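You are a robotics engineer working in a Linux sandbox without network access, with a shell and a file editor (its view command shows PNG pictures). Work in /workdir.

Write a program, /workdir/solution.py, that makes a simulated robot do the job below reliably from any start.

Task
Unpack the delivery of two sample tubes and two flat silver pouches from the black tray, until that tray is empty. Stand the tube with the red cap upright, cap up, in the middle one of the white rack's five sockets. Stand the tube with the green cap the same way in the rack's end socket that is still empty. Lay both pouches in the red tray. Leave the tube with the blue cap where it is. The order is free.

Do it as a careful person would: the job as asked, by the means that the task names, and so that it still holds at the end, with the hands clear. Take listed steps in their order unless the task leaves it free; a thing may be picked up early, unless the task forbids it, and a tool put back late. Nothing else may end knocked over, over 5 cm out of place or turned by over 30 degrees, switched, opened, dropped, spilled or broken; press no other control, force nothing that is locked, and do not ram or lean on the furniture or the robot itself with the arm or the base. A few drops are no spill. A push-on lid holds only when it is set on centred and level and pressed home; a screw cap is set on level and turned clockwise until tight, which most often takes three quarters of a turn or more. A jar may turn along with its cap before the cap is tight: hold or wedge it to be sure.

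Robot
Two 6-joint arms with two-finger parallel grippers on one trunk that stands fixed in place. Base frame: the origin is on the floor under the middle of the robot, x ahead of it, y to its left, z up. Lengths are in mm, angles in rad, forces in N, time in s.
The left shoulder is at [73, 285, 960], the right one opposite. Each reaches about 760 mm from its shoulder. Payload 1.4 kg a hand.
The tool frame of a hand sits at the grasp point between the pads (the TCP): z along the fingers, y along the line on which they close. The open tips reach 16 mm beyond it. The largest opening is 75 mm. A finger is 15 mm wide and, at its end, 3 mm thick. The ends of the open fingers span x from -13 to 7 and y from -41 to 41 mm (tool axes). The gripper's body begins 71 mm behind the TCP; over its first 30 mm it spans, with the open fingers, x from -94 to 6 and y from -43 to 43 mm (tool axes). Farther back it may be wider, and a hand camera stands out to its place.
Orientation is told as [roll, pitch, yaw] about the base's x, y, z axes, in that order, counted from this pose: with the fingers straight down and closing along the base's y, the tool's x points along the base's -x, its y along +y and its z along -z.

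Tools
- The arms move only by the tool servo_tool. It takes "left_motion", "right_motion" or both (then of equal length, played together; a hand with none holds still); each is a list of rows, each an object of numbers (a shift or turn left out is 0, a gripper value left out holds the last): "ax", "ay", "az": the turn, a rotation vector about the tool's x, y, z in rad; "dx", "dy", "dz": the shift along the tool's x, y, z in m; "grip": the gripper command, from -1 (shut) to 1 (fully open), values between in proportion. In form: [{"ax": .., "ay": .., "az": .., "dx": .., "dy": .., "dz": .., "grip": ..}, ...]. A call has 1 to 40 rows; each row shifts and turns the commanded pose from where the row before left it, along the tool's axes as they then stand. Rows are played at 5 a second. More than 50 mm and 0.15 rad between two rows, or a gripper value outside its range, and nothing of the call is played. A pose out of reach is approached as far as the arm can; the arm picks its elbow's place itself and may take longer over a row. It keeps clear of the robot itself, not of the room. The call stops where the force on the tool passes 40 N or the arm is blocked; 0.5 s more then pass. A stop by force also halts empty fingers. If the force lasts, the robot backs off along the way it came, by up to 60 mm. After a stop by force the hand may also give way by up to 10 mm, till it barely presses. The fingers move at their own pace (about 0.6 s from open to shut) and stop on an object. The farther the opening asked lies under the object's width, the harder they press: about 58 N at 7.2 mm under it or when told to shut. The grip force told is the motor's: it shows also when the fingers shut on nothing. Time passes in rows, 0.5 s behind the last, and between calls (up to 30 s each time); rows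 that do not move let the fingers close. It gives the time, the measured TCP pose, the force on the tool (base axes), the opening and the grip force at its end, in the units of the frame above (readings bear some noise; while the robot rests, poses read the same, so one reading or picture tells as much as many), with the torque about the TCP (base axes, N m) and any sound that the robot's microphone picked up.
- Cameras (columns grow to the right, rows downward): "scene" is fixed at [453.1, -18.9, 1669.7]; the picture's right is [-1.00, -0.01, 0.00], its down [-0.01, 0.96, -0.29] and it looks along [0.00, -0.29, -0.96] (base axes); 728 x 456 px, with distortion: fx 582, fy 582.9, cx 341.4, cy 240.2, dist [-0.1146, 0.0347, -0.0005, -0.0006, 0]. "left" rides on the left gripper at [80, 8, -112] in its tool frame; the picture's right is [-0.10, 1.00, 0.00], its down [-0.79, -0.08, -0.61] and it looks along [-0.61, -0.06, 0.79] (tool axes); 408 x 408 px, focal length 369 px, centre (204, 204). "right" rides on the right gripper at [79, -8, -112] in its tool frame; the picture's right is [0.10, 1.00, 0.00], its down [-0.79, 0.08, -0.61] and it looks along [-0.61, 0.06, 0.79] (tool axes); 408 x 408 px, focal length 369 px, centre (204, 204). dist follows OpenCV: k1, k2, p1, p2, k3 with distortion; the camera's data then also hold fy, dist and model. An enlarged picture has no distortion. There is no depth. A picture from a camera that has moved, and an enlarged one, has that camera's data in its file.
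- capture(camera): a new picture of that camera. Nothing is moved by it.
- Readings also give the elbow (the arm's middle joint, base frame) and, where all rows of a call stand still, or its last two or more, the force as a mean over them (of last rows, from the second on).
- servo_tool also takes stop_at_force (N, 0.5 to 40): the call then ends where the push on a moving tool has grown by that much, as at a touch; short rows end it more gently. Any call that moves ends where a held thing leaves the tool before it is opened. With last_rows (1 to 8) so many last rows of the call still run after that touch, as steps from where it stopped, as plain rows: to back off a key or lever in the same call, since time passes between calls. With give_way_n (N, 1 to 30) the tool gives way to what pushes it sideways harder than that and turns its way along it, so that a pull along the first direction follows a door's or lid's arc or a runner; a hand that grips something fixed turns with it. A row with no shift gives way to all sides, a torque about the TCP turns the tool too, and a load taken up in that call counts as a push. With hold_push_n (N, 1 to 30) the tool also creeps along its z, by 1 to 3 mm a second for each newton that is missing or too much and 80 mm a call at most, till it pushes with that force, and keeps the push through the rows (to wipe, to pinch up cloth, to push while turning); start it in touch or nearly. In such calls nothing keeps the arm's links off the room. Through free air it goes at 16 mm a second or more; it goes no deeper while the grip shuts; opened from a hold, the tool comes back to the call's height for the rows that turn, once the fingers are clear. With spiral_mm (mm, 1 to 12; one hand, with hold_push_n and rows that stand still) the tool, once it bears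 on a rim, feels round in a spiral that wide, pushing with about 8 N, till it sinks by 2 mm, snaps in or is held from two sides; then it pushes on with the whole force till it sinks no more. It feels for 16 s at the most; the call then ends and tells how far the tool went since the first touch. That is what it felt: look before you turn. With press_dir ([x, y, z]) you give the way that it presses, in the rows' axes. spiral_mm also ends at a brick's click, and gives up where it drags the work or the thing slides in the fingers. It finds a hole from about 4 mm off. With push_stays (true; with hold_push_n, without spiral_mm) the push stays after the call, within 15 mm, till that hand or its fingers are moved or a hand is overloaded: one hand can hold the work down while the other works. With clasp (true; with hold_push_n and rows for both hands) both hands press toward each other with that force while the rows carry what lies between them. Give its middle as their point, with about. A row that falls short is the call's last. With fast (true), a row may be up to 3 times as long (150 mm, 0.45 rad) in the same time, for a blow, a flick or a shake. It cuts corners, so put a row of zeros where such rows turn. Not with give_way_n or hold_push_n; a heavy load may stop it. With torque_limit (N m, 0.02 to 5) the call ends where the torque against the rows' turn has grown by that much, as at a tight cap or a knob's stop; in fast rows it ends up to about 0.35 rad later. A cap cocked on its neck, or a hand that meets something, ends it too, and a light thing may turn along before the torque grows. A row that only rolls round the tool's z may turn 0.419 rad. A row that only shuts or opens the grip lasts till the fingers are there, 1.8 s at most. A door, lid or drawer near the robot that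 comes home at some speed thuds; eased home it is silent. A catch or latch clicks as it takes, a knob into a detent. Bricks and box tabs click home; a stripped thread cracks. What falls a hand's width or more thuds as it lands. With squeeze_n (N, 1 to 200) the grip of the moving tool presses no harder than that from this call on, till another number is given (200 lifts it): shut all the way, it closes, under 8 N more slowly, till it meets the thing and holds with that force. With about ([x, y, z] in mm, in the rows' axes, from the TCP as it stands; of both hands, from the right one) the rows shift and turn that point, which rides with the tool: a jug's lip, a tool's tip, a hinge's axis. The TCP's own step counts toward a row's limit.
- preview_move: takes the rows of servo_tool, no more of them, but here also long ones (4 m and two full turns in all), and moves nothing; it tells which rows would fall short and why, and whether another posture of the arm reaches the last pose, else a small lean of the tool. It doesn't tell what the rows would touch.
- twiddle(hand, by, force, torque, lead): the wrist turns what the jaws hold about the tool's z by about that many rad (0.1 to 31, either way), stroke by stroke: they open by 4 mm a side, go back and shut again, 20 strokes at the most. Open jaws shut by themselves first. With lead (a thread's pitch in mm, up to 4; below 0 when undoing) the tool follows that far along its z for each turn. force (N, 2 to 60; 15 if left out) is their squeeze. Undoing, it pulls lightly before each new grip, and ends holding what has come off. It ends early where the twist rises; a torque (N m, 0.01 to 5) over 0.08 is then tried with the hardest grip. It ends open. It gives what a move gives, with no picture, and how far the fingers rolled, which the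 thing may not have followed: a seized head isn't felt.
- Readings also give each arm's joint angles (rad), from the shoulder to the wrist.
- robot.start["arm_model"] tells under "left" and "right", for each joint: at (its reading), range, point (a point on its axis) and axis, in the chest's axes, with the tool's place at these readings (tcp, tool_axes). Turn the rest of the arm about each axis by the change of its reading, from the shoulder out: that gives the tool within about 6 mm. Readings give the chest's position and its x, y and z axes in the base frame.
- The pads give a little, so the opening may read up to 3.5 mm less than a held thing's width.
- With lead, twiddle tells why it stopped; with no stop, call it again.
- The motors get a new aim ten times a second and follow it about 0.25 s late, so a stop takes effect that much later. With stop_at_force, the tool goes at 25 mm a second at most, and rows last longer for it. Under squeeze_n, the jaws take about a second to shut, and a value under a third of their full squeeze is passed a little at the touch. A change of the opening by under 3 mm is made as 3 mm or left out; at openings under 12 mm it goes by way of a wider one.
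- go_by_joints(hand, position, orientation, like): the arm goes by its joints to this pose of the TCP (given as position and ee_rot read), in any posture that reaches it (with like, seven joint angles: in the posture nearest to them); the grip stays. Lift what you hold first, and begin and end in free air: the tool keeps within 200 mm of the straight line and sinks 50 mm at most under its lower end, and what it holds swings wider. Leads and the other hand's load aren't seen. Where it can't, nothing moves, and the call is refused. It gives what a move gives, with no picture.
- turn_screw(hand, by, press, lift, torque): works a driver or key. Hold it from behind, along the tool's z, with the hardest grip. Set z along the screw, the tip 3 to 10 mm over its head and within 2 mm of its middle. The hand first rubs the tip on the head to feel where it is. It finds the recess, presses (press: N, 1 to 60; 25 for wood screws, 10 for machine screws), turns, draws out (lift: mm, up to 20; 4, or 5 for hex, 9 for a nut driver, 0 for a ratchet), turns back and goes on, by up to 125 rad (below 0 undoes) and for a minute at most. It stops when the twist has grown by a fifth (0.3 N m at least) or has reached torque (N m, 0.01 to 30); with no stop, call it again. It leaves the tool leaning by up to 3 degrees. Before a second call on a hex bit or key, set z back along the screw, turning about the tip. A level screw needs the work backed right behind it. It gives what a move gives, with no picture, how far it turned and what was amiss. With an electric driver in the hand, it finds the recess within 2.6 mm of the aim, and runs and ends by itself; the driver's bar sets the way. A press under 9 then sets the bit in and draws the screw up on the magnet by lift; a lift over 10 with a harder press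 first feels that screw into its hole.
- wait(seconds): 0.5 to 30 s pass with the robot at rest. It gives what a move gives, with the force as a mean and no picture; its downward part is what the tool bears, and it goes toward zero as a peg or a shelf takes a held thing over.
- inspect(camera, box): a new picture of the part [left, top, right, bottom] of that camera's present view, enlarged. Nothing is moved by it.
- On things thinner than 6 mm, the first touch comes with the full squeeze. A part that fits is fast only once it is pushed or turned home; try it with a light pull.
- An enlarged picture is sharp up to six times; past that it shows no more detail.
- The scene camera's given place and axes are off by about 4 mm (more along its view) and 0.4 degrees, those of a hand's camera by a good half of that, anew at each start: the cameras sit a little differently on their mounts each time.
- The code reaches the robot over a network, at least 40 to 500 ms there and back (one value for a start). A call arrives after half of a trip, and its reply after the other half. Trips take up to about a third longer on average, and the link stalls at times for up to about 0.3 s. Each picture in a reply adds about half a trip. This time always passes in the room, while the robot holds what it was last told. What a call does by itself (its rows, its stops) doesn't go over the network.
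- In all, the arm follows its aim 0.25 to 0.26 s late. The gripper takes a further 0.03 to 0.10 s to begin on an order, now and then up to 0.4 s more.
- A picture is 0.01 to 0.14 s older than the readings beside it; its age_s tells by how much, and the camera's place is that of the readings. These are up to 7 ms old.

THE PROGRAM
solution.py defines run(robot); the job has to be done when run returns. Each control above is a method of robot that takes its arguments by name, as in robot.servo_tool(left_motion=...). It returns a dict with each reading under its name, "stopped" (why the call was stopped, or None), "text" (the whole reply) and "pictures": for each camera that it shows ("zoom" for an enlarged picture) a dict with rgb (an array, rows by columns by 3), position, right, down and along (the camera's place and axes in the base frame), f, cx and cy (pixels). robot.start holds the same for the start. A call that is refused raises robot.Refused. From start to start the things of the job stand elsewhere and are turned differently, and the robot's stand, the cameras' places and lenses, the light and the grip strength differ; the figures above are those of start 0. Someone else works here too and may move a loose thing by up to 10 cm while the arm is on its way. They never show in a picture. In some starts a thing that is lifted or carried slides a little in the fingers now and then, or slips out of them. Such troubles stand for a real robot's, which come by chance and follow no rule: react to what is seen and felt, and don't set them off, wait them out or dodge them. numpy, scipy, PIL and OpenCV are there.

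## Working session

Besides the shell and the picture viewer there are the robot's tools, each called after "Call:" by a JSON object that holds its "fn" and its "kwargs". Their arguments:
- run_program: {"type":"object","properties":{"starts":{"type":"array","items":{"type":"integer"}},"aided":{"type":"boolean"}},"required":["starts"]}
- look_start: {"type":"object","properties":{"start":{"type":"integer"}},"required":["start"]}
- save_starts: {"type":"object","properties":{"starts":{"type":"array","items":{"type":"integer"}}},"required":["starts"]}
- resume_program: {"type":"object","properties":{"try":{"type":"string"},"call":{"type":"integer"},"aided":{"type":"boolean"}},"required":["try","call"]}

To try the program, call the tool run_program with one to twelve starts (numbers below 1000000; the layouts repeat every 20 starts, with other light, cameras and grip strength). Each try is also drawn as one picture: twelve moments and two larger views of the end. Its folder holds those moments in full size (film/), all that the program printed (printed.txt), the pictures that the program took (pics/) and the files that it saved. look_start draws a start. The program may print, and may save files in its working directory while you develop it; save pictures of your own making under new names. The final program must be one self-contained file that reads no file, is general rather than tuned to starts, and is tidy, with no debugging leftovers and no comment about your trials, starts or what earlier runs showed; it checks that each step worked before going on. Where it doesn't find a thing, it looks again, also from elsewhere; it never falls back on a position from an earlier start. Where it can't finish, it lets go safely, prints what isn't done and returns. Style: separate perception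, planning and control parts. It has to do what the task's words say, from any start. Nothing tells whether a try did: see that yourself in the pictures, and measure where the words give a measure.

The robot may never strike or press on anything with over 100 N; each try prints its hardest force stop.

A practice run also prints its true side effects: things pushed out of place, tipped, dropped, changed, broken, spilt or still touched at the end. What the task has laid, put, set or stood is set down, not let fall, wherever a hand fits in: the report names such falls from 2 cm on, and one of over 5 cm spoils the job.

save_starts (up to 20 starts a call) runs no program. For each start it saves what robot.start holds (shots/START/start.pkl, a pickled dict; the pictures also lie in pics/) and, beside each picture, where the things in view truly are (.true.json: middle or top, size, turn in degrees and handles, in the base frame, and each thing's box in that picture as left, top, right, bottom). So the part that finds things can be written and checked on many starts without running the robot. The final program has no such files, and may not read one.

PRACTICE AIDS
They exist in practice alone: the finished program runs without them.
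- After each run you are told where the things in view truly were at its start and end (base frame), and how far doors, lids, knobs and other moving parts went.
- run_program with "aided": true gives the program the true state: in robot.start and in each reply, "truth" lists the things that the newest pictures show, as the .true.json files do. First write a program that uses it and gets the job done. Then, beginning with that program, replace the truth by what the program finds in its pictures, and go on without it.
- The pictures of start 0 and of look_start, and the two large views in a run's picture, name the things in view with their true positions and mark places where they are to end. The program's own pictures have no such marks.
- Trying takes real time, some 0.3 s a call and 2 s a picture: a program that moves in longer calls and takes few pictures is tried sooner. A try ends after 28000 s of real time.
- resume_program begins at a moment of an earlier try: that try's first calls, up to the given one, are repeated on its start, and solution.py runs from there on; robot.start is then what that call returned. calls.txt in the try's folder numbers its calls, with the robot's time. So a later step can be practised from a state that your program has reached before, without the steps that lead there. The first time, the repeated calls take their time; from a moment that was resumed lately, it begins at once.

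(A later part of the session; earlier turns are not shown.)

View /tmp/m.png

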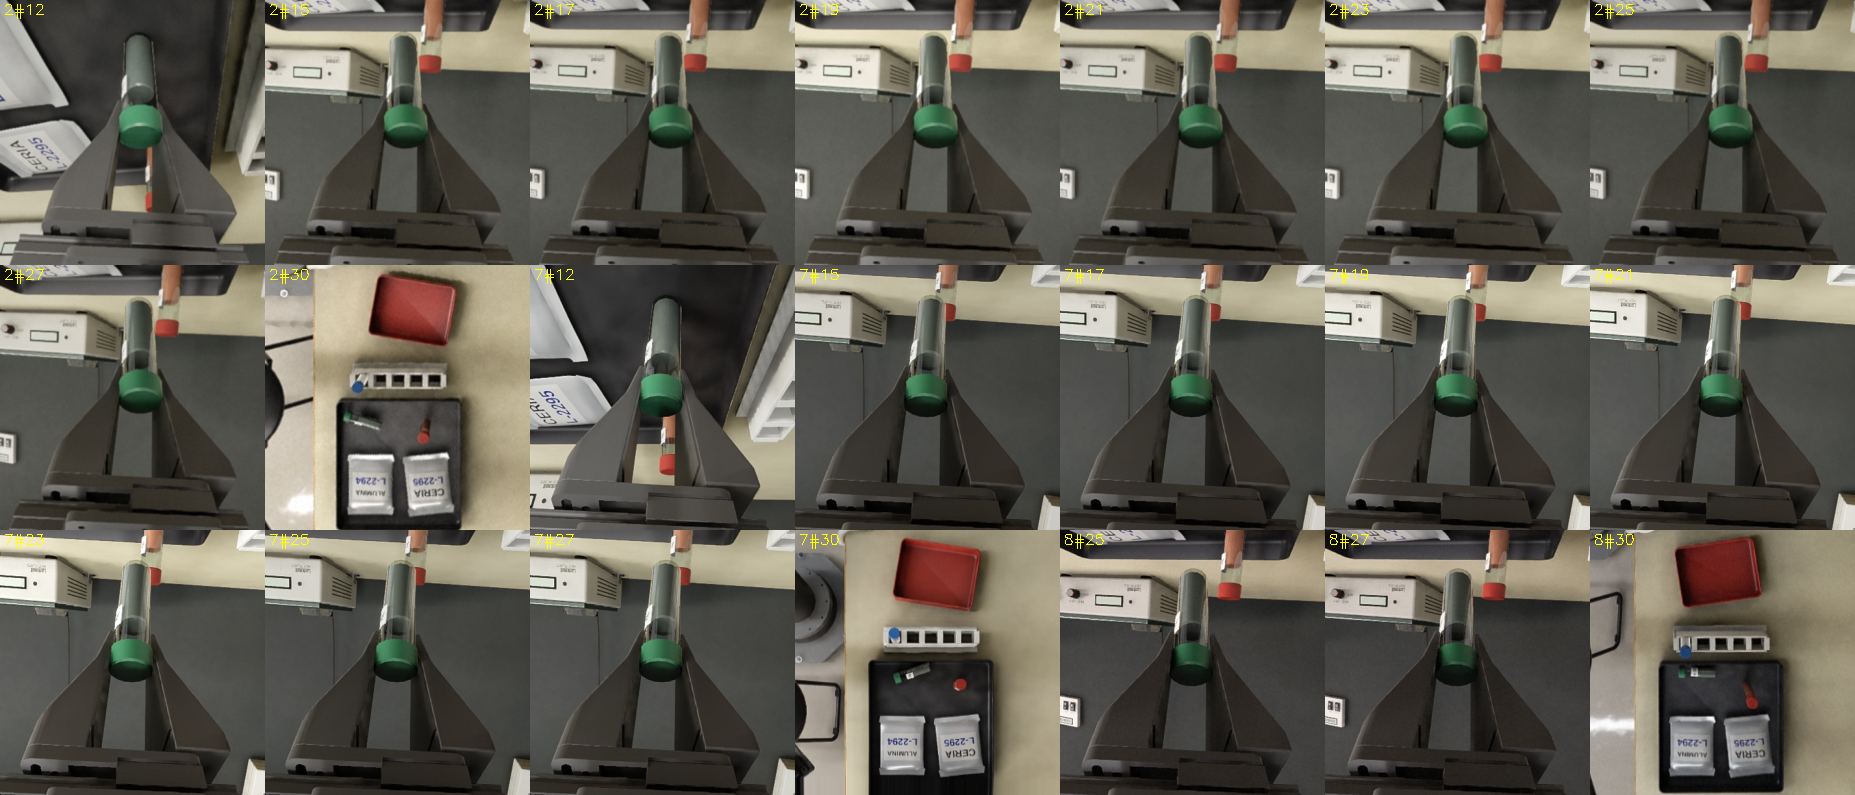

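```bash
cd /workdir; ls; wc -l src/*; cat dev/build.sh; cat src/0_head.py src/1_vision.py
```

```text
__pycache__
dev
pics
runs
shots
sim
solution.py
src
src_old
start0
  104 src/0_head.py
  435 src/1_vision.py
  286 src/2_things.py
  132 src/2z_lookout.py
  292 src/3_plan.py
  107 src/4_control.py
  402 src/5_job.py
 1758 total
#!/bin/bash
# build.sh [extra files]: development build with logging
cd /workdir; cat src/*.py "$@" dev/debug.py > solution.py; python3 -m py_compile solution.py; date
"""Unpack two sample tubes and two pouches from the black tray.

Parts: geometry, perception (pictures -> places of things and of the hand),
planning (places -> hand poses), control (hand poses -> robot calls), the job.
Lengths are in mm, angles in rad.
"""
from dataclasses import dataclass, field

import cv2
import numpy as np

# ----------------------------------------------------------------------------
# Geometry
# ----------------------------------------------------------------------------

UP = np.array([0.0, 0.0, 1.0])
FINGERS_DOWN = np.diag([-1.0, 1.0, -1.0])
DEG = np.pi / 180


def turn(vector):
    return cv2.Rodrigues(np.asarray(vector, float))[0]


def turn_vector(matrix):
    return cv2.Rodrigues(np.ascontiguousarray(matrix))[0].ravel()


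def unit(vector):
    return vector / (np.linalg.norm(vector, axis=-1, keepdims=True) + 1e-12)


def wrap(angle, period=2 * np.pi):
    return (angle + period / 2) % period - period / 2


def bearing(vector):
    return float(np.arctan2(vector[1], vector[0]))


def level(angle):
    """The level unit vector with this bearing."""
    return np.array([np.cos(angle), np.sin(angle), 0.0])


def apart(a, b):
    """Distance between two points as seen from above."""
    return float(np.hypot(a[0] - b[0], a[1] - b[1]))


def lean(axis):
    """Angle between an axis and the vertical."""
    return float(np.arccos(np.clip(axis[2], -1, 1)))


def swing(a, b):
    """The shortest turn that takes unit vector a to unit vector b."""
    normal = np.cross(a, b)
    return turn(unit(normal) * np.arctan2(np.linalg.norm(normal), a @ b))


@dataclass(frozen=True, eq=False)
class Pose:
    p: np.ndarray
    R: np.ndarray = field(default_factory=lambda: np.eye(3))

    @staticmethod
    def flat(x, y, z, yaw=0.0):
        return Pose(np.array([x, y, z], float), turn(UP * yaw))

    @property
    def yaw(self):
        return bearing(self.R[:, 0])

    @property
    def axis(self):
        return self.R[:, 2]

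    def __mul__(self, other):
        return Pose(self.p + self.R @ other.p, self.R @ other.R)

    def inverse(self):
        return Pose(-self.R.T @ self.p, self.R.T)

    def outer(self, points):
        return np.asarray(points, float) @ self.R.T + self.p

    def inner(self, points):
        return (np.asarray(points, float) - self.p) @ self.R

    def shifted(self, shift):
        return Pose(self.p + shift, self.R)

    def at_height(self, z):
        return Pose(np.array([self.p[0], self.p[1], z]), self.R)

    def toward(self, other, share):
        return Pose(self.p + share * (other.p - self.p),
                    self.R @ turn(share * turn_vector(self.R.T @ other.R)))

    def angle_to(self, other):
        return float(np.linalg.norm(turn_vector(self.R.T @ other.R)))


# ----------------------------------------------------------------------------
# Perception: pictures, shapes and fitting
# ----------------------------------------------------------------------------

class View:
    """A picture with its lens, the pose of its camera and a mask of usable pixels."""

    def __init__(self, picture):
        self.rgb = cv2.GaussianBlur(np.asarray(picture["rgb"], np.float32), (0, 0), 0.8)
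        axes = np.array([picture["right"], picture["down"], picture["along"]], float).T
        u, _, vt = np.linalg.svd(axes)
        self.pose = Pose(np.array(picture["position"], float), u @ vt)
        self.focal = np.array([picture["f"], picture.get("fy", picture["f"])], float)
        self.centre = np.array([picture["cx"], picture["cy"]], float)
        self.dist = np.array(picture.get("dist", np.zeros(5)), float)
        self.usable = np.ones(self.rgb.shape[:2], np.uint8)
        self._channels = {}

    def pixels(self, local):
        """Pixels of points given in the camera's frame; far outside for unseen ones."""
        depth = np.maximum(local[..., 2], 1.0)
        x, y = local[..., 0] / depth, local[..., 1] / depth
        r2 = x * x + y * y
        if self.dist.any():
            k1, k2, p1, p2, k3 = self.dist
            gain = np.where(r2 < 1.5, 1 + r2 * (k1 + r2 * (k2 + r2 * k3)), 1.0)
            x, y = (x * gain + 2 * p1 * x * y + p2 * (r2 + 2 * x * x),
                    y * gain + 2 * p2 * x * y + p1 * (r2 + 2 * y * y))
        return np.clip(np.stack([x, y], -1) * self.focal + self.centre, -9000, 9000)

    def project(self, points):
        return self.pixels(self.pose.inner(points))

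    def ray(self, pixel):
        seen = ((np.asarray(pixel, float) - self.centre) / self.focal).reshape(1, 1, 2)
        x, y = cv2.undistortPoints(seen, np.eye(3), self.dist).ravel()
        return self.pose.R @ unit(np.array([x, y, 1.0]))

    def on_level(self, pixel, z):
        ray = self.ray(pixel)
        return self.pose.p + ray * (z - self.pose.p[2]) / min(ray[2], -1e-3)

    @staticmethod
    def sample(image, pixels):
        at = np.asarray(pixels, np.float32) - 0.5
        return cv2.remap(image, at[..., 0], at[..., 1], cv2.INTER_LINEAR,
                         borderMode=cv2.BORDER_REPLICATE)

    def sees(self, pixels, border=2):
        height, width = self.usable.shape
        u, v = pixels[..., 0], pixels[..., 1]
        inside = (u > border) & (u < width - border) & (v > border) & (v < height - border)
        return inside & (self.usable[np.clip(v, 0, height - 1).astype(int),
                                     np.clip(u, 0, width - 1).astype(int)] > 0)

    def silhouette(self, points, margin=0):
        """Mask of the convex hull of these points."""
        mask = np.zeros_like(self.usable)
        local = self.pose.inner(points)
        local = local[local[:, 2] > 15]
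        if len(local) >= 3:
            hull = cv2.convexHull(self.pixels(local).astype(np.int32))
            cv2.fillConvexPoly(mask, hull, 1)
            if margin:
                cv2.polylines(mask, [hull], True, 1, 2 * margin)
        return mask > 0

    def channel(self, name):
        """An image that is high on things of that kind and steps down at their edges."""
        if name not in self._channels:
            r, g, b = cv2.split(self.rgb)
            self._channels[name] = {
                "dark": lambda: (b - r - g) / 100,
                "white": lambda: b / 100,
                "red": lambda: (r - 1.3 * g) / 70,
                "green": lambda: (g - 1.2 * r) / 60,
                "blue": lambda: (b - 1.2 * r) / 80,
            }[name]()
        return self._channels[name]

    def learn_channel(self, name, colour):
        """Add a channel that is high where the picture has this colour."""
        self._channels[name] = -np.minimum(np.linalg.norm(self.rgb - colour, axis=2), 110) / 90

    def coloured(self, name):
        """Mask of the strongly red, green or blue pixels."""
        r, g, b = cv2.split(self.rgb + 4)
        if name == "red":
            return (r > 2.1 * g) & (r > 2.0 * b) & (r > 55)
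        if name == "green":
            return (g > 1.35 * r) & (g > 1.1 * b) & (g > 45)
        return (b > 2.2 * r) & (b > 1.3 * g) & (g > 1.35 * r) & (b > 55)


def block(low, high):
    return np.array([[x, y, z] for x in (low[0], high[0]) for y in (low[1], high[1])
                     for z in (low[2], high[2])], float)


def rounded_outline(half_x, half_y, radius, spacing):
    """Points and outward normals round a rectangle with rounded corners."""
    points, normals = [], []
    for side, (out, along) in enumerate([(half_x, half_y), (half_y, half_x)] * 2):
        frame = turn(UP * side * np.pi / 2)
        straight = along - radius
        for s in np.linspace(-straight, straight, int(2 * straight / spacing) + 1):
            points.append(frame @ [out, s, 0])
            normals.append(frame[:, 0])
        for angle in (22 * DEG, 45 * DEG, 68 * DEG):
            points.append(frame @ ([out - radius, straight, 0] + radius * level(angle)))
            normals.append(frame @ level(angle))
    return np.array(points), np.array(normals)


def inset(x, y, half_x, half_y):
    """How far inside a rectangle these points lie (below 0 outside)."""
    return np.minimum(half_x - np.abs(x), half_y - np.abs(y))


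class Tray:
    """An open tray; its origin is under its middle."""
    FLOOR = 4.0

    def __init__(self, half_x, half_y, height, corner, foot_inset, foot_z, channel):
        self.half = np.array([half_x, half_y])
        self.height, self.channel = height, channel
        self.radius = float(np.hypot(half_x, half_y))
        rim, self.normals = rounded_outline(half_x, half_y, corner, 6)
        self.rings = np.stack([rim + UP * height, rim - self.normals * foot_inset + UP * foot_z])
        self.hull = self.rings.reshape(-1, 3)

    def edges(self, eye):
        """Points of the outline as seen from eye, outward directions and tangents."""
        rays = self.rings - eye
        outermost = ((rays * self.normals).sum(-1) / np.maximum(-rays[..., 2], 1)).argmax(0)
        points = self.rings[outermost, np.arange(len(self.normals))]
        return points, self.normals, np.cross(UP, self.normals)

    def pattern(self, x, y):
        depth = inset(x, y, *self.half)
        return (depth > 0) & (depth < 7), (depth < -2) & (depth > -9)

    def distance(self, points):
        """Distance of points from the walls."""
        x, y, z = points.T
        return np.hypot(np.maximum(np.abs(inset(x, y, *self.half) - 2.5) - 2.5, 0),
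                        np.maximum(z - self.height, 0))


class Rack:
    """Five square sockets in a row along x; its origin is under its middle."""
    channel = "white"
    height, FLOOR, PITCH, radius = 40.0, 5.0, 40.0, 118.0
    half = np.array([107.0, 30.0])
    BOXES = ([((-107, -30, 0), (107, 30, 5)), ((-100, 14, 5), (100, 18, 40)),
              ((-100, -18, 5), (100, -14, 40))]
             + [((c - 6, -14, 5), (c + 6, 14, 40)) for c in range(-100, 101, 40)])
    hull = np.vstack([block((-107, -30, 0), (107, 30, 5)), block((-106, -18, 5), (106, 18, 40))])

    def __init__(self):
        lines = []
        for s in (1, -1):
            lines += [((-98, 18 * s, 40), (98, 18 * s, 40), (0, s, 0), 4),
                      ((106 * s, -12, 40), (106 * s, 12, 40), (s, 0, 0), 2),
                      ((-105, 30 * s, 5), (105, 30 * s, 5), (0, s, 0), 6)]
            for c in range(-80, 81, 40):
                lines += [((c - 12, 14 * s, 40), (c + 12, 14 * s, 40), (0, -s, 0), 4),
                          ((c + 14 * s, -12, 40), (c + 14 * s, 12, 40), (-s, 0, 0), 3)]
        samples = []
        for a, b, normal, spacing in lines:
            a, b = np.array(a, float), np.array(b, float)
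            count = int(np.linalg.norm(b - a) / spacing)
            samples += [(a + (b - a) * (i + 0.5) / count, normal, unit(b - a)) for i in range(count)]
        self.points, self.normals, self.tangents = (np.array(c, float) for c in zip(*samples))

    def edges(self, eye):
        points = self.points.copy()
        points[(points[:, 2] < 6) & (((eye - points) * self.normals).sum(1) > 0), 2] = 0
        start = points + 0.3 * self.normals
        rays = eye - start + 1e-9
        clear = np.ones(len(points), bool)
        for low, high in self.BOXES:
            near, far = (low - start) / rays, (high - start) / rays
            enter, leave = np.minimum(near, far).max(1), np.maximum(near, far).min(1)
            clear &= ~((leave > enter) & (enter > 1e-3))
        return points[clear], self.normals[clear], self.tangents[clear]

    def pattern(self, x, y):
        depth = inset(x, y, 106, 18)
        hole = (inset(wrap(x, self.PITCH), y, 14, 14) > 0) & (np.abs(x) < 100)
        return (depth > 0) & ~hole, hole | ((depth < 0) & (depth > -10) & (np.abs(y) < 18))

    def distance(self, points):
        return np.min([np.linalg.norm(np.maximum(np.abs(points) - corner, 0), axis=1)
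                       for corner in ((107, 30, 5), (106, 18, 40))], axis=0)


class Cylinder:
    """A cylinder round z."""

    def __init__(self, radius, low, high, channel, ends=(True, True), sides=True):
        self.radius, self.low, self.high = radius, low, high
        self.channel, self.ends, self.sides = channel, ends, sides
        self.normals = np.array([level(a) for a in np.arange(0, 360, 9) * DEG])
        self.hull = np.vstack([self.normals * radius + UP * z for z in (low, high)])

    def edges(self, eye):
        points, outward, tangents = ([np.zeros((0, 3))] for _ in range(3))
        facing = self.normals @ eye > self.radius
        for z, sign, wanted in zip((self.low, self.high), (-1, 1), self.ends):
            normals = self.normals[facing != ((eye[2] - z) * sign > 0)]
            if wanted:
                points.append(normals * self.radius + UP * z)
                outward.append(normals + UP * sign)
                tangents.append(np.cross(UP, normals))
        distance = np.hypot(eye[0], eye[1])
        if self.sides and distance > self.radius:
            heights = np.arange(self.low + 1.5, self.high - 1, 2.0)[:, None]
            for sign in (-1, 1):
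                normal = level(bearing(eye) + sign * np.arccos(self.radius / distance))
                points.append(normal * self.radius + UP * heights)
                outward.append(np.tile(normal, (len(heights), 1)))
                tangents.append(np.tile(UP, (len(heights), 1)))
        return np.vstack(points), np.vstack(outward), np.vstack(tangents)


BLACK_TRAY = Tray(139.5, 149.5, 28.3, 12.0, 1.5, 4.0, "dark")
RED_TRAY = Tray(90.5, 70.5, 28.5, 14.0, 3.0, 1.5, "red")
FIXTURES = {"black tray": BLACK_TRAY, "red tray": RED_TRAY, "rack": Rack()}
RACK = FIXTURES["rack"]
SOCKET_DEPTH = RACK.height - RACK.FLOOR

# A tube's origin is the middle of its foot.
TUBE_LENGTH, CAP_HEIGHT, CAP_RADIUS = 85.0, 13.0, 11.6
CAP_MIDDLE = TUBE_LENGTH - CAP_HEIGHT / 2
CAPS = {colour: Cylinder(CAP_RADIUS, TUBE_LENGTH - CAP_HEIGHT, TUBE_LENGTH, colour)
        for colour in ("red", "green", "blue")}
FILLING_SIDES = Cylinder(8.55, 3.3, 48.0, "filling", ends=(False, False))
FILLING_END = Cylinder(8.55, 3.3, 48.0, "filling", ends=(True, False), sides=False)
TUBE = Cylinder(CAP_RADIUS, 0.0, TUBE_LENGTH, None)
POUCH_HALF, POUCH_THICKNESS, POUCH_COUNT = np.array([69.0, 47.0]), 12.0, 2
POUCH_AREA = 4 * POUCH_HALF.prod()


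@dataclass
class Edges:
    """Where the outline of one shape was found in a picture."""
    points: np.ndarray
    normals: np.ndarray
    found: np.ndarray
    weights: np.ndarray

    def misses(self, view, local):
        return ((view.pixels(local.outer(self.points)) - self.found) * self.normals).sum(1)


def find_edges(view, shape, local, reach, free=None):
    """Seek a shape's outline within reach pixels; local is its pose in the camera's frame."""
    points, outward, tangents = shape.edges(local.inner(np.zeros(3)))
    pixels = view.pixels(local.outer(points))
    keep = view.sees(pixels, 3) & (local.outer(points)[:, 2] > 20)
    if free is not None:
        keep[keep] = free[pixels[keep, 1].astype(int), pixels[keep, 0].astype(int)]
    points, outward, tangents, pixels = points[keep], outward[keep], tangents[keep], pixels[keep]
    if not len(points):
        return Edges(points, pixels, pixels, np.zeros(0))
    along = unit(view.pixels(local.outer(points + 0.5 * tangents)) - pixels)
    normals = np.stack([-along[:, 1], along[:, 0]], 1)
    outside = view.pixels(local.outer(points + 0.5 * outward)) - pixels
    normals *= np.sign((outside * normals).sum(1))[:, None]
    steps = np.arange(-reach - 1.5, reach + 1.6, 0.5)
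    lines = pixels[:, None] + normals[:, None] * steps[:, None]
    image = view.channel(shape.channel)
    profile = sum(view.sample(image, lines + along[:, None] * s) for s in (-1.5, 0, 1.5)) / 3
    drop, steps = profile[:, :-4] - profile[:, 4:], steps[2:-2]
    merit = np.minimum(drop, 0.3 + 0.05 * drop) * np.exp(-0.5 * (steps / reach) ** 2)
    rows, best = np.arange(len(points)), merit[:, 1:-1].argmax(1) + 1
    for _ in range(3):
        here = drop[rows, best]
        best = np.clip(best + (drop[rows, best + 1] > here) - (drop[rows, best - 1] > here),
                       1, len(steps) - 2)
    before, peak, after = drop[rows, best - 1], drop[rows, best], drop[rows, best + 1]
    fine = 0.5 * (before - after) / np.minimum(before - 2 * peak + after, -1e-6)
    offsets = steps[best] + 0.5 * np.clip(fine, -1, 1)
    return Edges(points, normals, pixels + normals * offsets[:, None],
                 np.clip((peak - 0.04) / 0.1, 0, 1))


@dataclass
class Fit:
    x: np.ndarray
    covariance: np.ndarray
    matched: np.ndarray
    sought: np.ndarray

    @property
    def shares(self):
        return self.matched / np.maximum(self.sought, 1)


def fit_shapes(view, shapes, place, mean, covariance, reaches, guess=None, free=None):
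    """Fit parameters x, under a Gaussian prior, so that the shapes' outlines lie on edges.

    place(x) gives each shape's pose in the camera's frame.
    """
    x = np.array(mean if guess is None else guess, float)
    prior = np.linalg.inv(covariance)
    nudges = np.sqrt(np.diag(covariance)) * 1e-3
    free = free or [None] * len(shapes)
    for reach in reaches:
        edges = [find_edges(view, shape, local, reach, mask)
                 for shape, local, mask in zip(shapes, place(x), free)]

        def misses(at):
            return [e.misses(view, local) for e, local in zip(edges, place(at))]

        strength = np.concatenate([e.weights for e in edges])
        here = np.concatenate(misses(x))
        slope = np.stack([(np.concatenate(misses(x + step)) - here) / step.sum()
                          for step in np.diag(nudges)], 1)
        change = np.zeros_like(x)
        for _ in range(5):
            weights = 0.5 * strength / (1 + ((here + slope @ change) / (reach / 3)) ** 2) ** 2
            information = (slope.T * weights) @ slope + prior
            change = -np.linalg.solve(information, (slope.T * weights) @ here + prior @ (x - mean))
        x = x + change
    matched = [(e.weights * (np.abs(m) < 1.5)).sum() for e, m in zip(edges, misses(x))]
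    return Fit(x, np.linalg.inv(information), np.array(matched),
               np.array([len(e.weights) for e in edges]))


def spread(*deviations):
    return np.diag(np.square(np.array(deviations, float)))


class Plan:
    """A view redrawn as seen from above, true to scale on one level."""

    def __init__(self, view, z, region, step):
        (x0, y0), (x1, y1) = region
        self.view, self.z, self.step = view, z, step
        self.x, self.y = np.meshgrid(np.arange(x0, x1, step), np.arange(y0, y1, step))
        self.points = np.stack([self.x, self.y, np.full_like(self.x, z)], -1)
        self.pixels = view.project(self.points)
        self.seen = view.sees(self.pixels)

    def redraw(self, image):
        return self.view.sample(np.asarray(image, np.float32), self.pixels)

    def usual(self, values):
        return float(np.median(values[self.seen]))

    def best_match(self, evidence, pattern, radius, angles):
        """Score and pose of the pattern that has most evidence inside and least around it."""
        count = int(radius / self.step) + 1
        x, y = np.meshgrid(*[np.arange(-count, count + 1) * self.step] * 2)
        evidence = np.where(self.seen, evidence, 0).astype(np.float32)
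        best = (-np.inf, None)
        for angle in angles:
            c, s = np.cos(angle), np.sin(angle)
            inside, around = pattern(c * x + s * y, c * y - s * x)
            kernel = (inside / inside.sum() - around / around.sum()).astype(np.float32)
            scores = cv2.filter2D(evidence, -1, kernel, borderType=cv2.BORDER_CONSTANT)
            at = np.unravel_index(scores.argmax(), scores.shape)
            if scores[at] > best[0]:
                best = (float(scores[at]), Pose.flat(self.x[at], self.y[at], self.z, angle))
        return best


def around(point, radius):
    return (point[0] - radius, point[1] - radius), (point[0] + radius, point[1] + radius)


def search_fixture(view, shape, bench, region, angles=None):
    """Score and rough pose of a tray or the rack."""
    plan = Plan(view, bench + shape.height, region, 2.0 if shape is RACK else 3.5)
    if not plan.seen.any():
        return 0.0, None
    red, green, blue = cv2.split(np.log(plan.redraw(view.rgb) + 8))
    light, cold = green - plan.usual(green), blue - green - plan.usual(blue - green)
    if shape is RED_TRAY:
        evidence = np.clip(2 * (red - green - 0.4), -0.5, 0.5)
    elif shape is RACK:
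        evidence = np.clip(light + np.minimum(2 * cold, 0.3), -0.5, 0.6)
    else:
        evidence = np.clip(np.minimum(-light - 0.3, 5 * (cold - 0.07)), -0.4, 0.4)
    if angles is None:
        angles = np.arange(-90, 90, 3) * DEG
    score, pose = plan.best_match(evidence, shape.pattern, shape.radius + 20, angles)
    return score, pose.at_height(bench)


def refine_fixture(view, shape, pose, reaches=(8, 5, 3, 3), free=None, rise=0.01):
    """A fixture's pose fitted to its edges, and the fit."""
    to_camera = view.pose.inverse()
    fit = fit_shapes(view, [shape], lambda x: [to_camera * Pose.flat(*x)],
                     np.r_[pose.p, pose.yaw], spread(8, 8, rise, 4 * DEG), reaches, free=[free])
    return Pose.flat(*fit.x), fit


def find_bench(view, region, heights):
    """The height of the bench, from the size at which a tray shows."""
    angles = np.arange(-90, 90, 4.5) * DEG
    for shape in (RED_TRAY, BLACK_TRAY):
        found = [search_fixture(view, shape, z, region, angles) for z in heights]
        found = sorted((f for f in found if f[1]), key=lambda f: -f[0])[:3]
        fits = [refine_fixture(view, shape, pose, (8, 5, 3, 3), rise=40) for _, pose in found]
        fits = [(fit.matched[0], pose.p[2]) for pose, fit in fits if fit.shares[0] > 0.7]
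        if fits:
            return max(fits)[1]
    return None


def refine_bench(view, fixtures):
    """The bench's height and the fixtures' poses, fitted together."""
    names, to_camera = list(fixtures), view.pose.inverse()

    def poses(x):
        return [Pose.flat(a, b, x[0], yaw) for a, b, yaw in x[1:].reshape(-1, 3)]

    mean = np.concatenate([[fixtures[names[0]].p[2]]]
                          + [np.r_[fixtures[n].p[:2], fixtures[n].yaw] for n in names])
    fit = fit_shapes(view, [FIXTURES[n] for n in names], lambda x: [to_camera * p for p in poses(x)],
                     mean, spread(15, *[8, 8, 2 * DEG] * len(names)), (4, 3, 3))
    return float(fit.x[0]), dict(zip(names, poses(fit.x)))


def find_fixture(view, shape, bench, region, free=None):
    _, pose = search_fixture(view, shape, bench, region)
    if pose is None:
        return None
    pose, fit = refine_fixture(view, shape, pose, (5, 3, 3) if shape is RACK else (8, 5, 3, 3), free)
    return pose if fit.shares[0] > 0.4 and fit.matched[0] > 30 else None
```

```bash
cd /workdir; cat src/2_things.py
```

```text
# ----------------------------------------------------------------------------
# Perception: tubes, pouches and the hand's true pose
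# ----------------------------------------------------------------------------

def on_floor(point, bench, fixtures):
    """The spot under a point: on the floor of a tray or of the rack, or else on the bench."""
    for name, pose in fixtures.items():
        if inset(*pose.inner(point)[:2], *FIXTURES[name].half) > 0:
            bench += FIXTURES[name].FLOOR
            break
    return np.array([point[0], point[1], bench])


def cap_blobs(view, colour, z, hidden=None):
    """Places on level z of the patches that may be a cap of this colour, likeliest first."""
    mask = view.coloured(colour) & (view.usable > 0)
    if hidden is not None:
        mask &= ~hidden
    mask = cv2.morphologyEx(mask.astype(np.uint8), cv2.MORPH_OPEN, np.ones((3, 3), np.uint8))
    _, _, stats, centres = cv2.connectedComponentsWithStats(mask)
    blobs = []
    for (_, _, width, height, area), centre in zip(stats[1:], centres[1:] + 0.5):
        point = view.on_level(centre, z)
        size = 2 * CAP_RADIUS * view.focal[0] / view.pose.inner(point)[2]
        fullness = area / (np.pi / 4 * size ** 2)
        if 0.25 < fullness < 2.6 and max(width, height) < 2.2 * size and area > 0.4 * width * height:
            blobs.append((abs(np.log(fullness)), point))
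    return [point for _, point in sorted(blobs, key=lambda b: b[0])]


def fit_standing_tube(view, colour, foot, rise=1.0):
    """The pose of a tube that stands near foot, and the share of its cap's outline that fits."""
    to_camera = view.pose.inverse()
    size = CAP_RADIUS * view.focal[0] / view.pose.inner(foot + UP * CAP_MIDDLE)[2]
    fit = fit_shapes(view, [CAPS[colour]], lambda x: [to_camera * Pose(x)], foot,
                     spread(10, 10, rise), (max(4, int(size / 2)), 4, 3, 3))
    return Pose(fit.x), (fit.shares[0] if fit.sought[0] > 20 else 0.0)


def learn_filling(view, tube):
    axis = tube.outer([[0, 0, z] for z in range(12, 42, 2)])
    pixels = view.project(axis)
    seen = view.sees(pixels)
    pixels = pixels[seen] if seen.any() else pixels
    view.learn_channel("filling", np.median(view.sample(view.rgb, pixels[None])[0], axis=0))


def fit_held_tube(view, colour, tool, held, fresh=False):
    """The pose in the hand of a tube last known at held; None if its cap isn't there.

    The filling shows the tube's direction sharply only against a plain ground, as just after
    the grip. Later the cap's slide is followed, and the direction changes on a large swing only.
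    """
    to_camera = view.pose.inverse() * tool
    cap = held.outer(UP * CAP_MIDDLE)
    across = np.cross([0, 1, 0], held.axis)

    def in_hand(x):
        turned = turn(x[3] * across + [0, x[4], 0]) @ held.R
        middle = cap + x[0] * across + [0, x[1], 0] + x[2] * held.axis
        return Pose(middle - turned @ UP * CAP_MIDDLE, turned)

    def attempt(shapes, covariance, reaches, guess):
        learn_filling(view, tool * in_hand(guess))
        return fit_shapes(view, shapes, lambda x: [to_camera * in_hand(x)] * len(shapes),
                          np.zeros(5), covariance, reaches, guess)

    whole, stiff = [CAPS[colour], FILLING_SIDES, FILLING_END], (0.03 * DEG, 0.03 * DEG)
    slide = (2.0, 3.0, 2.0) if fresh else (0.5, 0.5, 4.0)
    slid = [attempt(whole[:1], spread(*slide, *stiff), reaches, np.zeros(5))
            for reaches in ((5, 3, 3), (24, 16, 10, 5, 3))]
    if max(fit.shares[0] for fit in slid) < 0.7:
        slide = (6.0, 3.0, 8.0)
        slid += [attempt(whole[:1], spread(*slide, *stiff), (24, 16, 10, 5, 3), -np.eye(5)[2] * drop)
                 for drop in (0, 7, 14)]
    slid = max(slid, key=lambda fit: fit.matched[0])
    note("slid", shares=slid.shares, x=slid.x[:3])
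    if slid.shares[0] < 0.4:
        return None
    same = attempt(whole, spread(*slide, *stiff), (3,), slid.x)
    if not fresh and same.shares[0] > 0.75 and same.shares[2] > 0.5:
        return in_hand(slid.x)
    swung = max((attempt(whole, spread(*slide, 2 * DEG, 10 * DEG), (8, 5, 3, 3),
                         slid.x + [0, 0, 0, 0, pitch * DEG])
                 for pitch in (0, -5, 5, -10, 10, -16, 16, -24, 24)),
                key=lambda fit: fit.shares.sum() - 0.5 * abs(fit.x[4]))
    note("swung", same=same.shares, best=swung.shares, x=swung.x[:3], r=swung.x[3:] / DEG)
    if fresh:
        believed = swung.shares[2] > max(0.6, same.shares[2] - 0.1)
    else:
        believed = abs(swung.x[4]) > 6 * DEG and swung.shares.sum() > same.shares.sum() + 0.5
    return in_hand(swung.x if believed else slid.x)


def foil(view, fixtures):
    """Evidence, from -1 to 1, that a pixel shows foil or label: lighter than its ground, and grey."""
    red, green, blue = cv2.split(np.log(view.rgb + 8))
    bright = max(np.percentile(green[view.usable > 0], 90), np.log(150))
    least = np.full_like(green, bright - 1.0)
    grey = 20 * np.minimum(blue - red + 0.14, blue - green + 0.11)
    for name, pose in fixtures.items():
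        shape = FIXTURES[name]
        if shape is RACK:
            continue
        inside = view.silhouette(pose.outer(shape.rings[0] - 3 * shape.normals)) & (view.usable > 0)
        if inside.any():
            ground = np.percentile(green[inside], 55) if shape is BLACK_TRAY else bright - 2.0
            least[inside] = min(ground + 0.5, bright - 0.7)
            grey[inside] = 6 * (0.33 - np.abs(red - green)[inside])
    evidence = np.clip(np.minimum(4 * (green - least), grey), -1, 1)
    evidence[(blue - red > 0.5) & (blue - green > 0.45)] = 1
    return evidence


def changed(view, earlier):
    """Mask of the pixels that differ from an earlier picture of the same camera."""
    step = np.abs(np.log(view.rgb + 8) - np.log(earlier.rgb + 8)).max(axis=2)
    return cv2.morphologyEx((step > 0.15).astype(np.uint8), cv2.MORPH_CLOSE, np.ones((7, 7))) > 0


def foil_plan(view, evidence, z, region):
    """A plan of the region, and the evidence for foil on it without specks and gaps."""
    plan = Plan(view, z, region, 2.5)
    evidence = np.where(plan.seen, plan.redraw(evidence), -1).astype(np.float32)
    evidence = cv2.morphologyEx(evidence, cv2.MORPH_CLOSE, np.ones((5, 5), np.uint8))
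    return plan, cv2.morphologyEx(evidence, cv2.MORPH_OPEN, np.ones((5, 5), np.uint8))


def pouch_share(spots):
    """The share of a flat pouch's area that so many spots of a foil plan make up."""
    return len(spots) * 2.5 ** 2 / POUCH_AREA


@dataclass
class Pouch:
    """Its pose has x along its length; spots are the points where its foil shows."""
    pose: Pose
    spots: np.ndarray

    @property
    def flat(self):
        return pouch_share(self.spots) > 0.85

    def spots_near(self, point, radius):
        return self.spots[np.linalg.norm(self.spots[:, :2] - point[:2], axis=1) < radius]

    @staticmethod
    def over(spots):
        length = np.linalg.eigh(np.cov(spots[:, :2].T))[1][:, 1]
        return Pouch(Pose.flat(*spots.mean(0), bearing(length)), spots)


def pouch_pattern(x, y):
    depth = inset(x, y, *POUCH_HALF)
    return (depth > 0), (depth < -1) & (depth > -12)


def find_pouches(view, evidence, z, region):
    """The pouches, flat or folded, that lie on level z, likeliest first."""
    plan, evidence = foil_plan(view, evidence, z, region)
    pouches = []
    while len(pouches) < POUCH_COUNT and pouch_share(plan.points[evidence > 0]) > 0.15:
        _, pose = plan.best_match(evidence, pouch_pattern, 100, np.arange(-90, 90, 3) * DEG)
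        local = pose.inner(plan.points)
        near = inset(local[..., 0], local[..., 1], *POUCH_HALF) > -5
        pouch = Pouch(pose, plan.points[near & (evidence > 0)])
        if pouch_share(pouch.spots) < 0.15:
            break
        pouches.append(pouch if pouch.flat else Pouch.over(pouch.spots))
        evidence[near] = -0.3
    return pouches


def tray_load(view, evidence, tray):
    """Spots of the foil in the red tray and of what reaches out from it."""
    plan, evidence = foil_plan(view, evidence, tray.p[2] + 22, around(tray.p, 220))
    local = tray.inner(plan.points)
    _, patches = cv2.connectedComponents((evidence > 0).astype(np.uint8))
    inside = inset(local[..., 0], local[..., 1], *RED_TRAY.half) > 8
    return plan.points[np.isin(patches, patches[inside & (evidence > 0)])]


def mask_own_fingers(view, opening):
    """Strike the gripper out of a hand camera's picture."""
    w, scale = opening, view.usable.shape[1] / 408
    parts = [[(218 - 1.32 * w, 138 - 0.09 * w), (216 - 1.38 * w, 320), (80 - 2.2 * w, 320),
              (100 - 2.0 * w, 268 - 0.2 * w), (168 - 1.41 * w, 200 - 0.3 * w),
              (203 - 1.32 * w, 135 - 0.09 * w)],
             [(204 + 1.3 * w, 138 + 0.1 * w), (198 + 1.25 * w, 190), (196 + 1.3 * w, 380),
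              (340 + 2.0 * w, 380), (322 + 1.5 * w, 285), (250 + 1.4 * w, 198 + 0.05 * w),
              (219 + 1.32 * w, 137 + 0.12 * w)],
             [(0, 305), (330 - 1.5 * w, 318), (335 - 1.5 * w, 358), (408, 365), (408, 408), (0, 408)]]
    for part in parts:
        cv2.fillPoly(view.usable, [(np.array(part) * scale).astype(np.int32)], 0)


class HandError:
    """How the hand's true pose differs from its reading.

    x holds a shift in the base frame, and a shift and a turn in the tool's frame.
    """

    def __init__(self):
        self.x = np.zeros(9)
        self.covariance = spread(6, 6, 8, 4, 4, 4, *[3 * DEG] * 3)
        self.seen_at = None

    def true(self, read, x=None):
        x = self.x if x is None else x
        return (read * Pose(x[3:6], turn(x[6:9]))).shifted(x[:3])

    def read(self, true):
        return true.shifted(-self.x[:3]) * Pose(self.x[3:6], turn(self.x[6:9])).inverse()

    def loosened(self, read):
        """The covariance after the arm has gone on to this pose."""
        if self.seen_at is None:
            return self.covariance
        way = min(np.linalg.norm(read.p - self.seen_at.p), 300)
        angle = min(read.angle_to(self.seen_at), 1.5)
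        shift, rotation = 0.4 + 0.008 * way + 2 * angle, (0.1 + 0.001 * way + 0.8 * angle) * DEG
        return self.covariance + spread(*[shift] * 3, 0.1, 0.1, 0.1, *[rotation] * 3)

    def update(self, view, read, mount, fixtures, free):
        """Learn from the fixtures' edges in a hand picture.

        Gives each fixture's refitted pose, the share of its visible outline that fits, and
        the count of outline points in view.
        """
        names = list(fixtures)
        covariance = np.zeros((9 + 3 * len(names),) * 2)
        covariance[:9, :9] = self.loosened(read)
        covariance[9:, 9:] = spread(*[1.0, 1.0, 0.3 * DEG] * len(names))
        mean = np.r_[self.x, np.zeros(3 * len(names))]

        def poses(x):
            return [Pose.flat(*(fixtures[n].p + [dx, dy, 0]), fixtures[n].yaw + dyaw)
                    for n, (dx, dy, dyaw) in zip(names, x[9:].reshape(-1, 3))]

        def place(x):
            to_camera = (self.true(read, x) * mount).inverse()
            return [to_camera * pose for pose in poses(x)]

        def attempt(guess, reaches):
            return fit_shapes(view, [FIXTURES[n] for n in names], place, mean, covariance,
                              reaches, guess, [free[n] for n in names])

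        def merit(fit):
            return fit.matched.sum() - 0.4 * fit.sought.sum()

        if self.seen_at is None:
            guesses = self.rough_guesses(view, names, place, mean)
        else:
            guesses = [mean + np.eye(len(mean))[i] * s for i in range(3) for s in (-4, 4)]
        fits = [attempt(mean, (5, 3, 3)), attempt(mean, (12, 8, 5, 3, 3))]
        if self.seen_at is None or max(f.matched.sum() / max(f.sought.sum(), 1) for f in fits) < 0.7:
            fits += [attempt(guess, (10, 6, 4, 3, 3)) for guess in guesses]
        fit = max(fits, key=merit)
        good = fit.matched.sum() > max(25, 0.5 * fit.sought.sum())
        if good:
            self.x, self.covariance, self.seen_at = fit.x[:9], fit.covariance[:9, :9], read
        return good, {n: found for n, found in zip(names, zip(poses(fit.x), fit.shares, fit.sought))}

    @staticmethod
    def rough_guesses(view, names, place, mean):
        """The errors, out of a coarse grid, under which the fixtures' outlines fit best."""
        blurred = [cv2.GaussianBlur(view.channel(FIXTURES[n].channel), (0, 0), 5) for n in names]
        outlines = [FIXTURES[n].edges(local.inner(np.zeros(3))) for n, local in zip(names, place(mean))]
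        scored = []
        angles = np.arange(-6, 6.1, 2) * DEG
        for roll in angles:
            for pitch in np.arange(-9, 9.1, 1.5) * DEG:
                for yaw in angles:
                    x = mean.copy()
                    x[6:9] = roll, pitch, yaw
                    score = 0.0
                    for image, local, (points, normals, _) in zip(blurred, place(x), outlines):
                        pixels = view.pixels(local.outer([points - 3 * normals, points + 3 * normals]))
                        inner, outer = view.sample(image, pixels)
                        score += np.clip(inner - outer, -0.3, 0.3)[view.sees(pixels).all(0)].sum()
                    scored.append((score, x))
        guesses = [x for _, x in sorted(scored, key=lambda s: -s[0])[:6]]
        sideways = [np.eye(len(mean))[i] * s for i in (0, 1) for s in (-10, 10)]
        return guesses + [x + shift for x in [mean] + guesses[:2] for shift in sideways]
```

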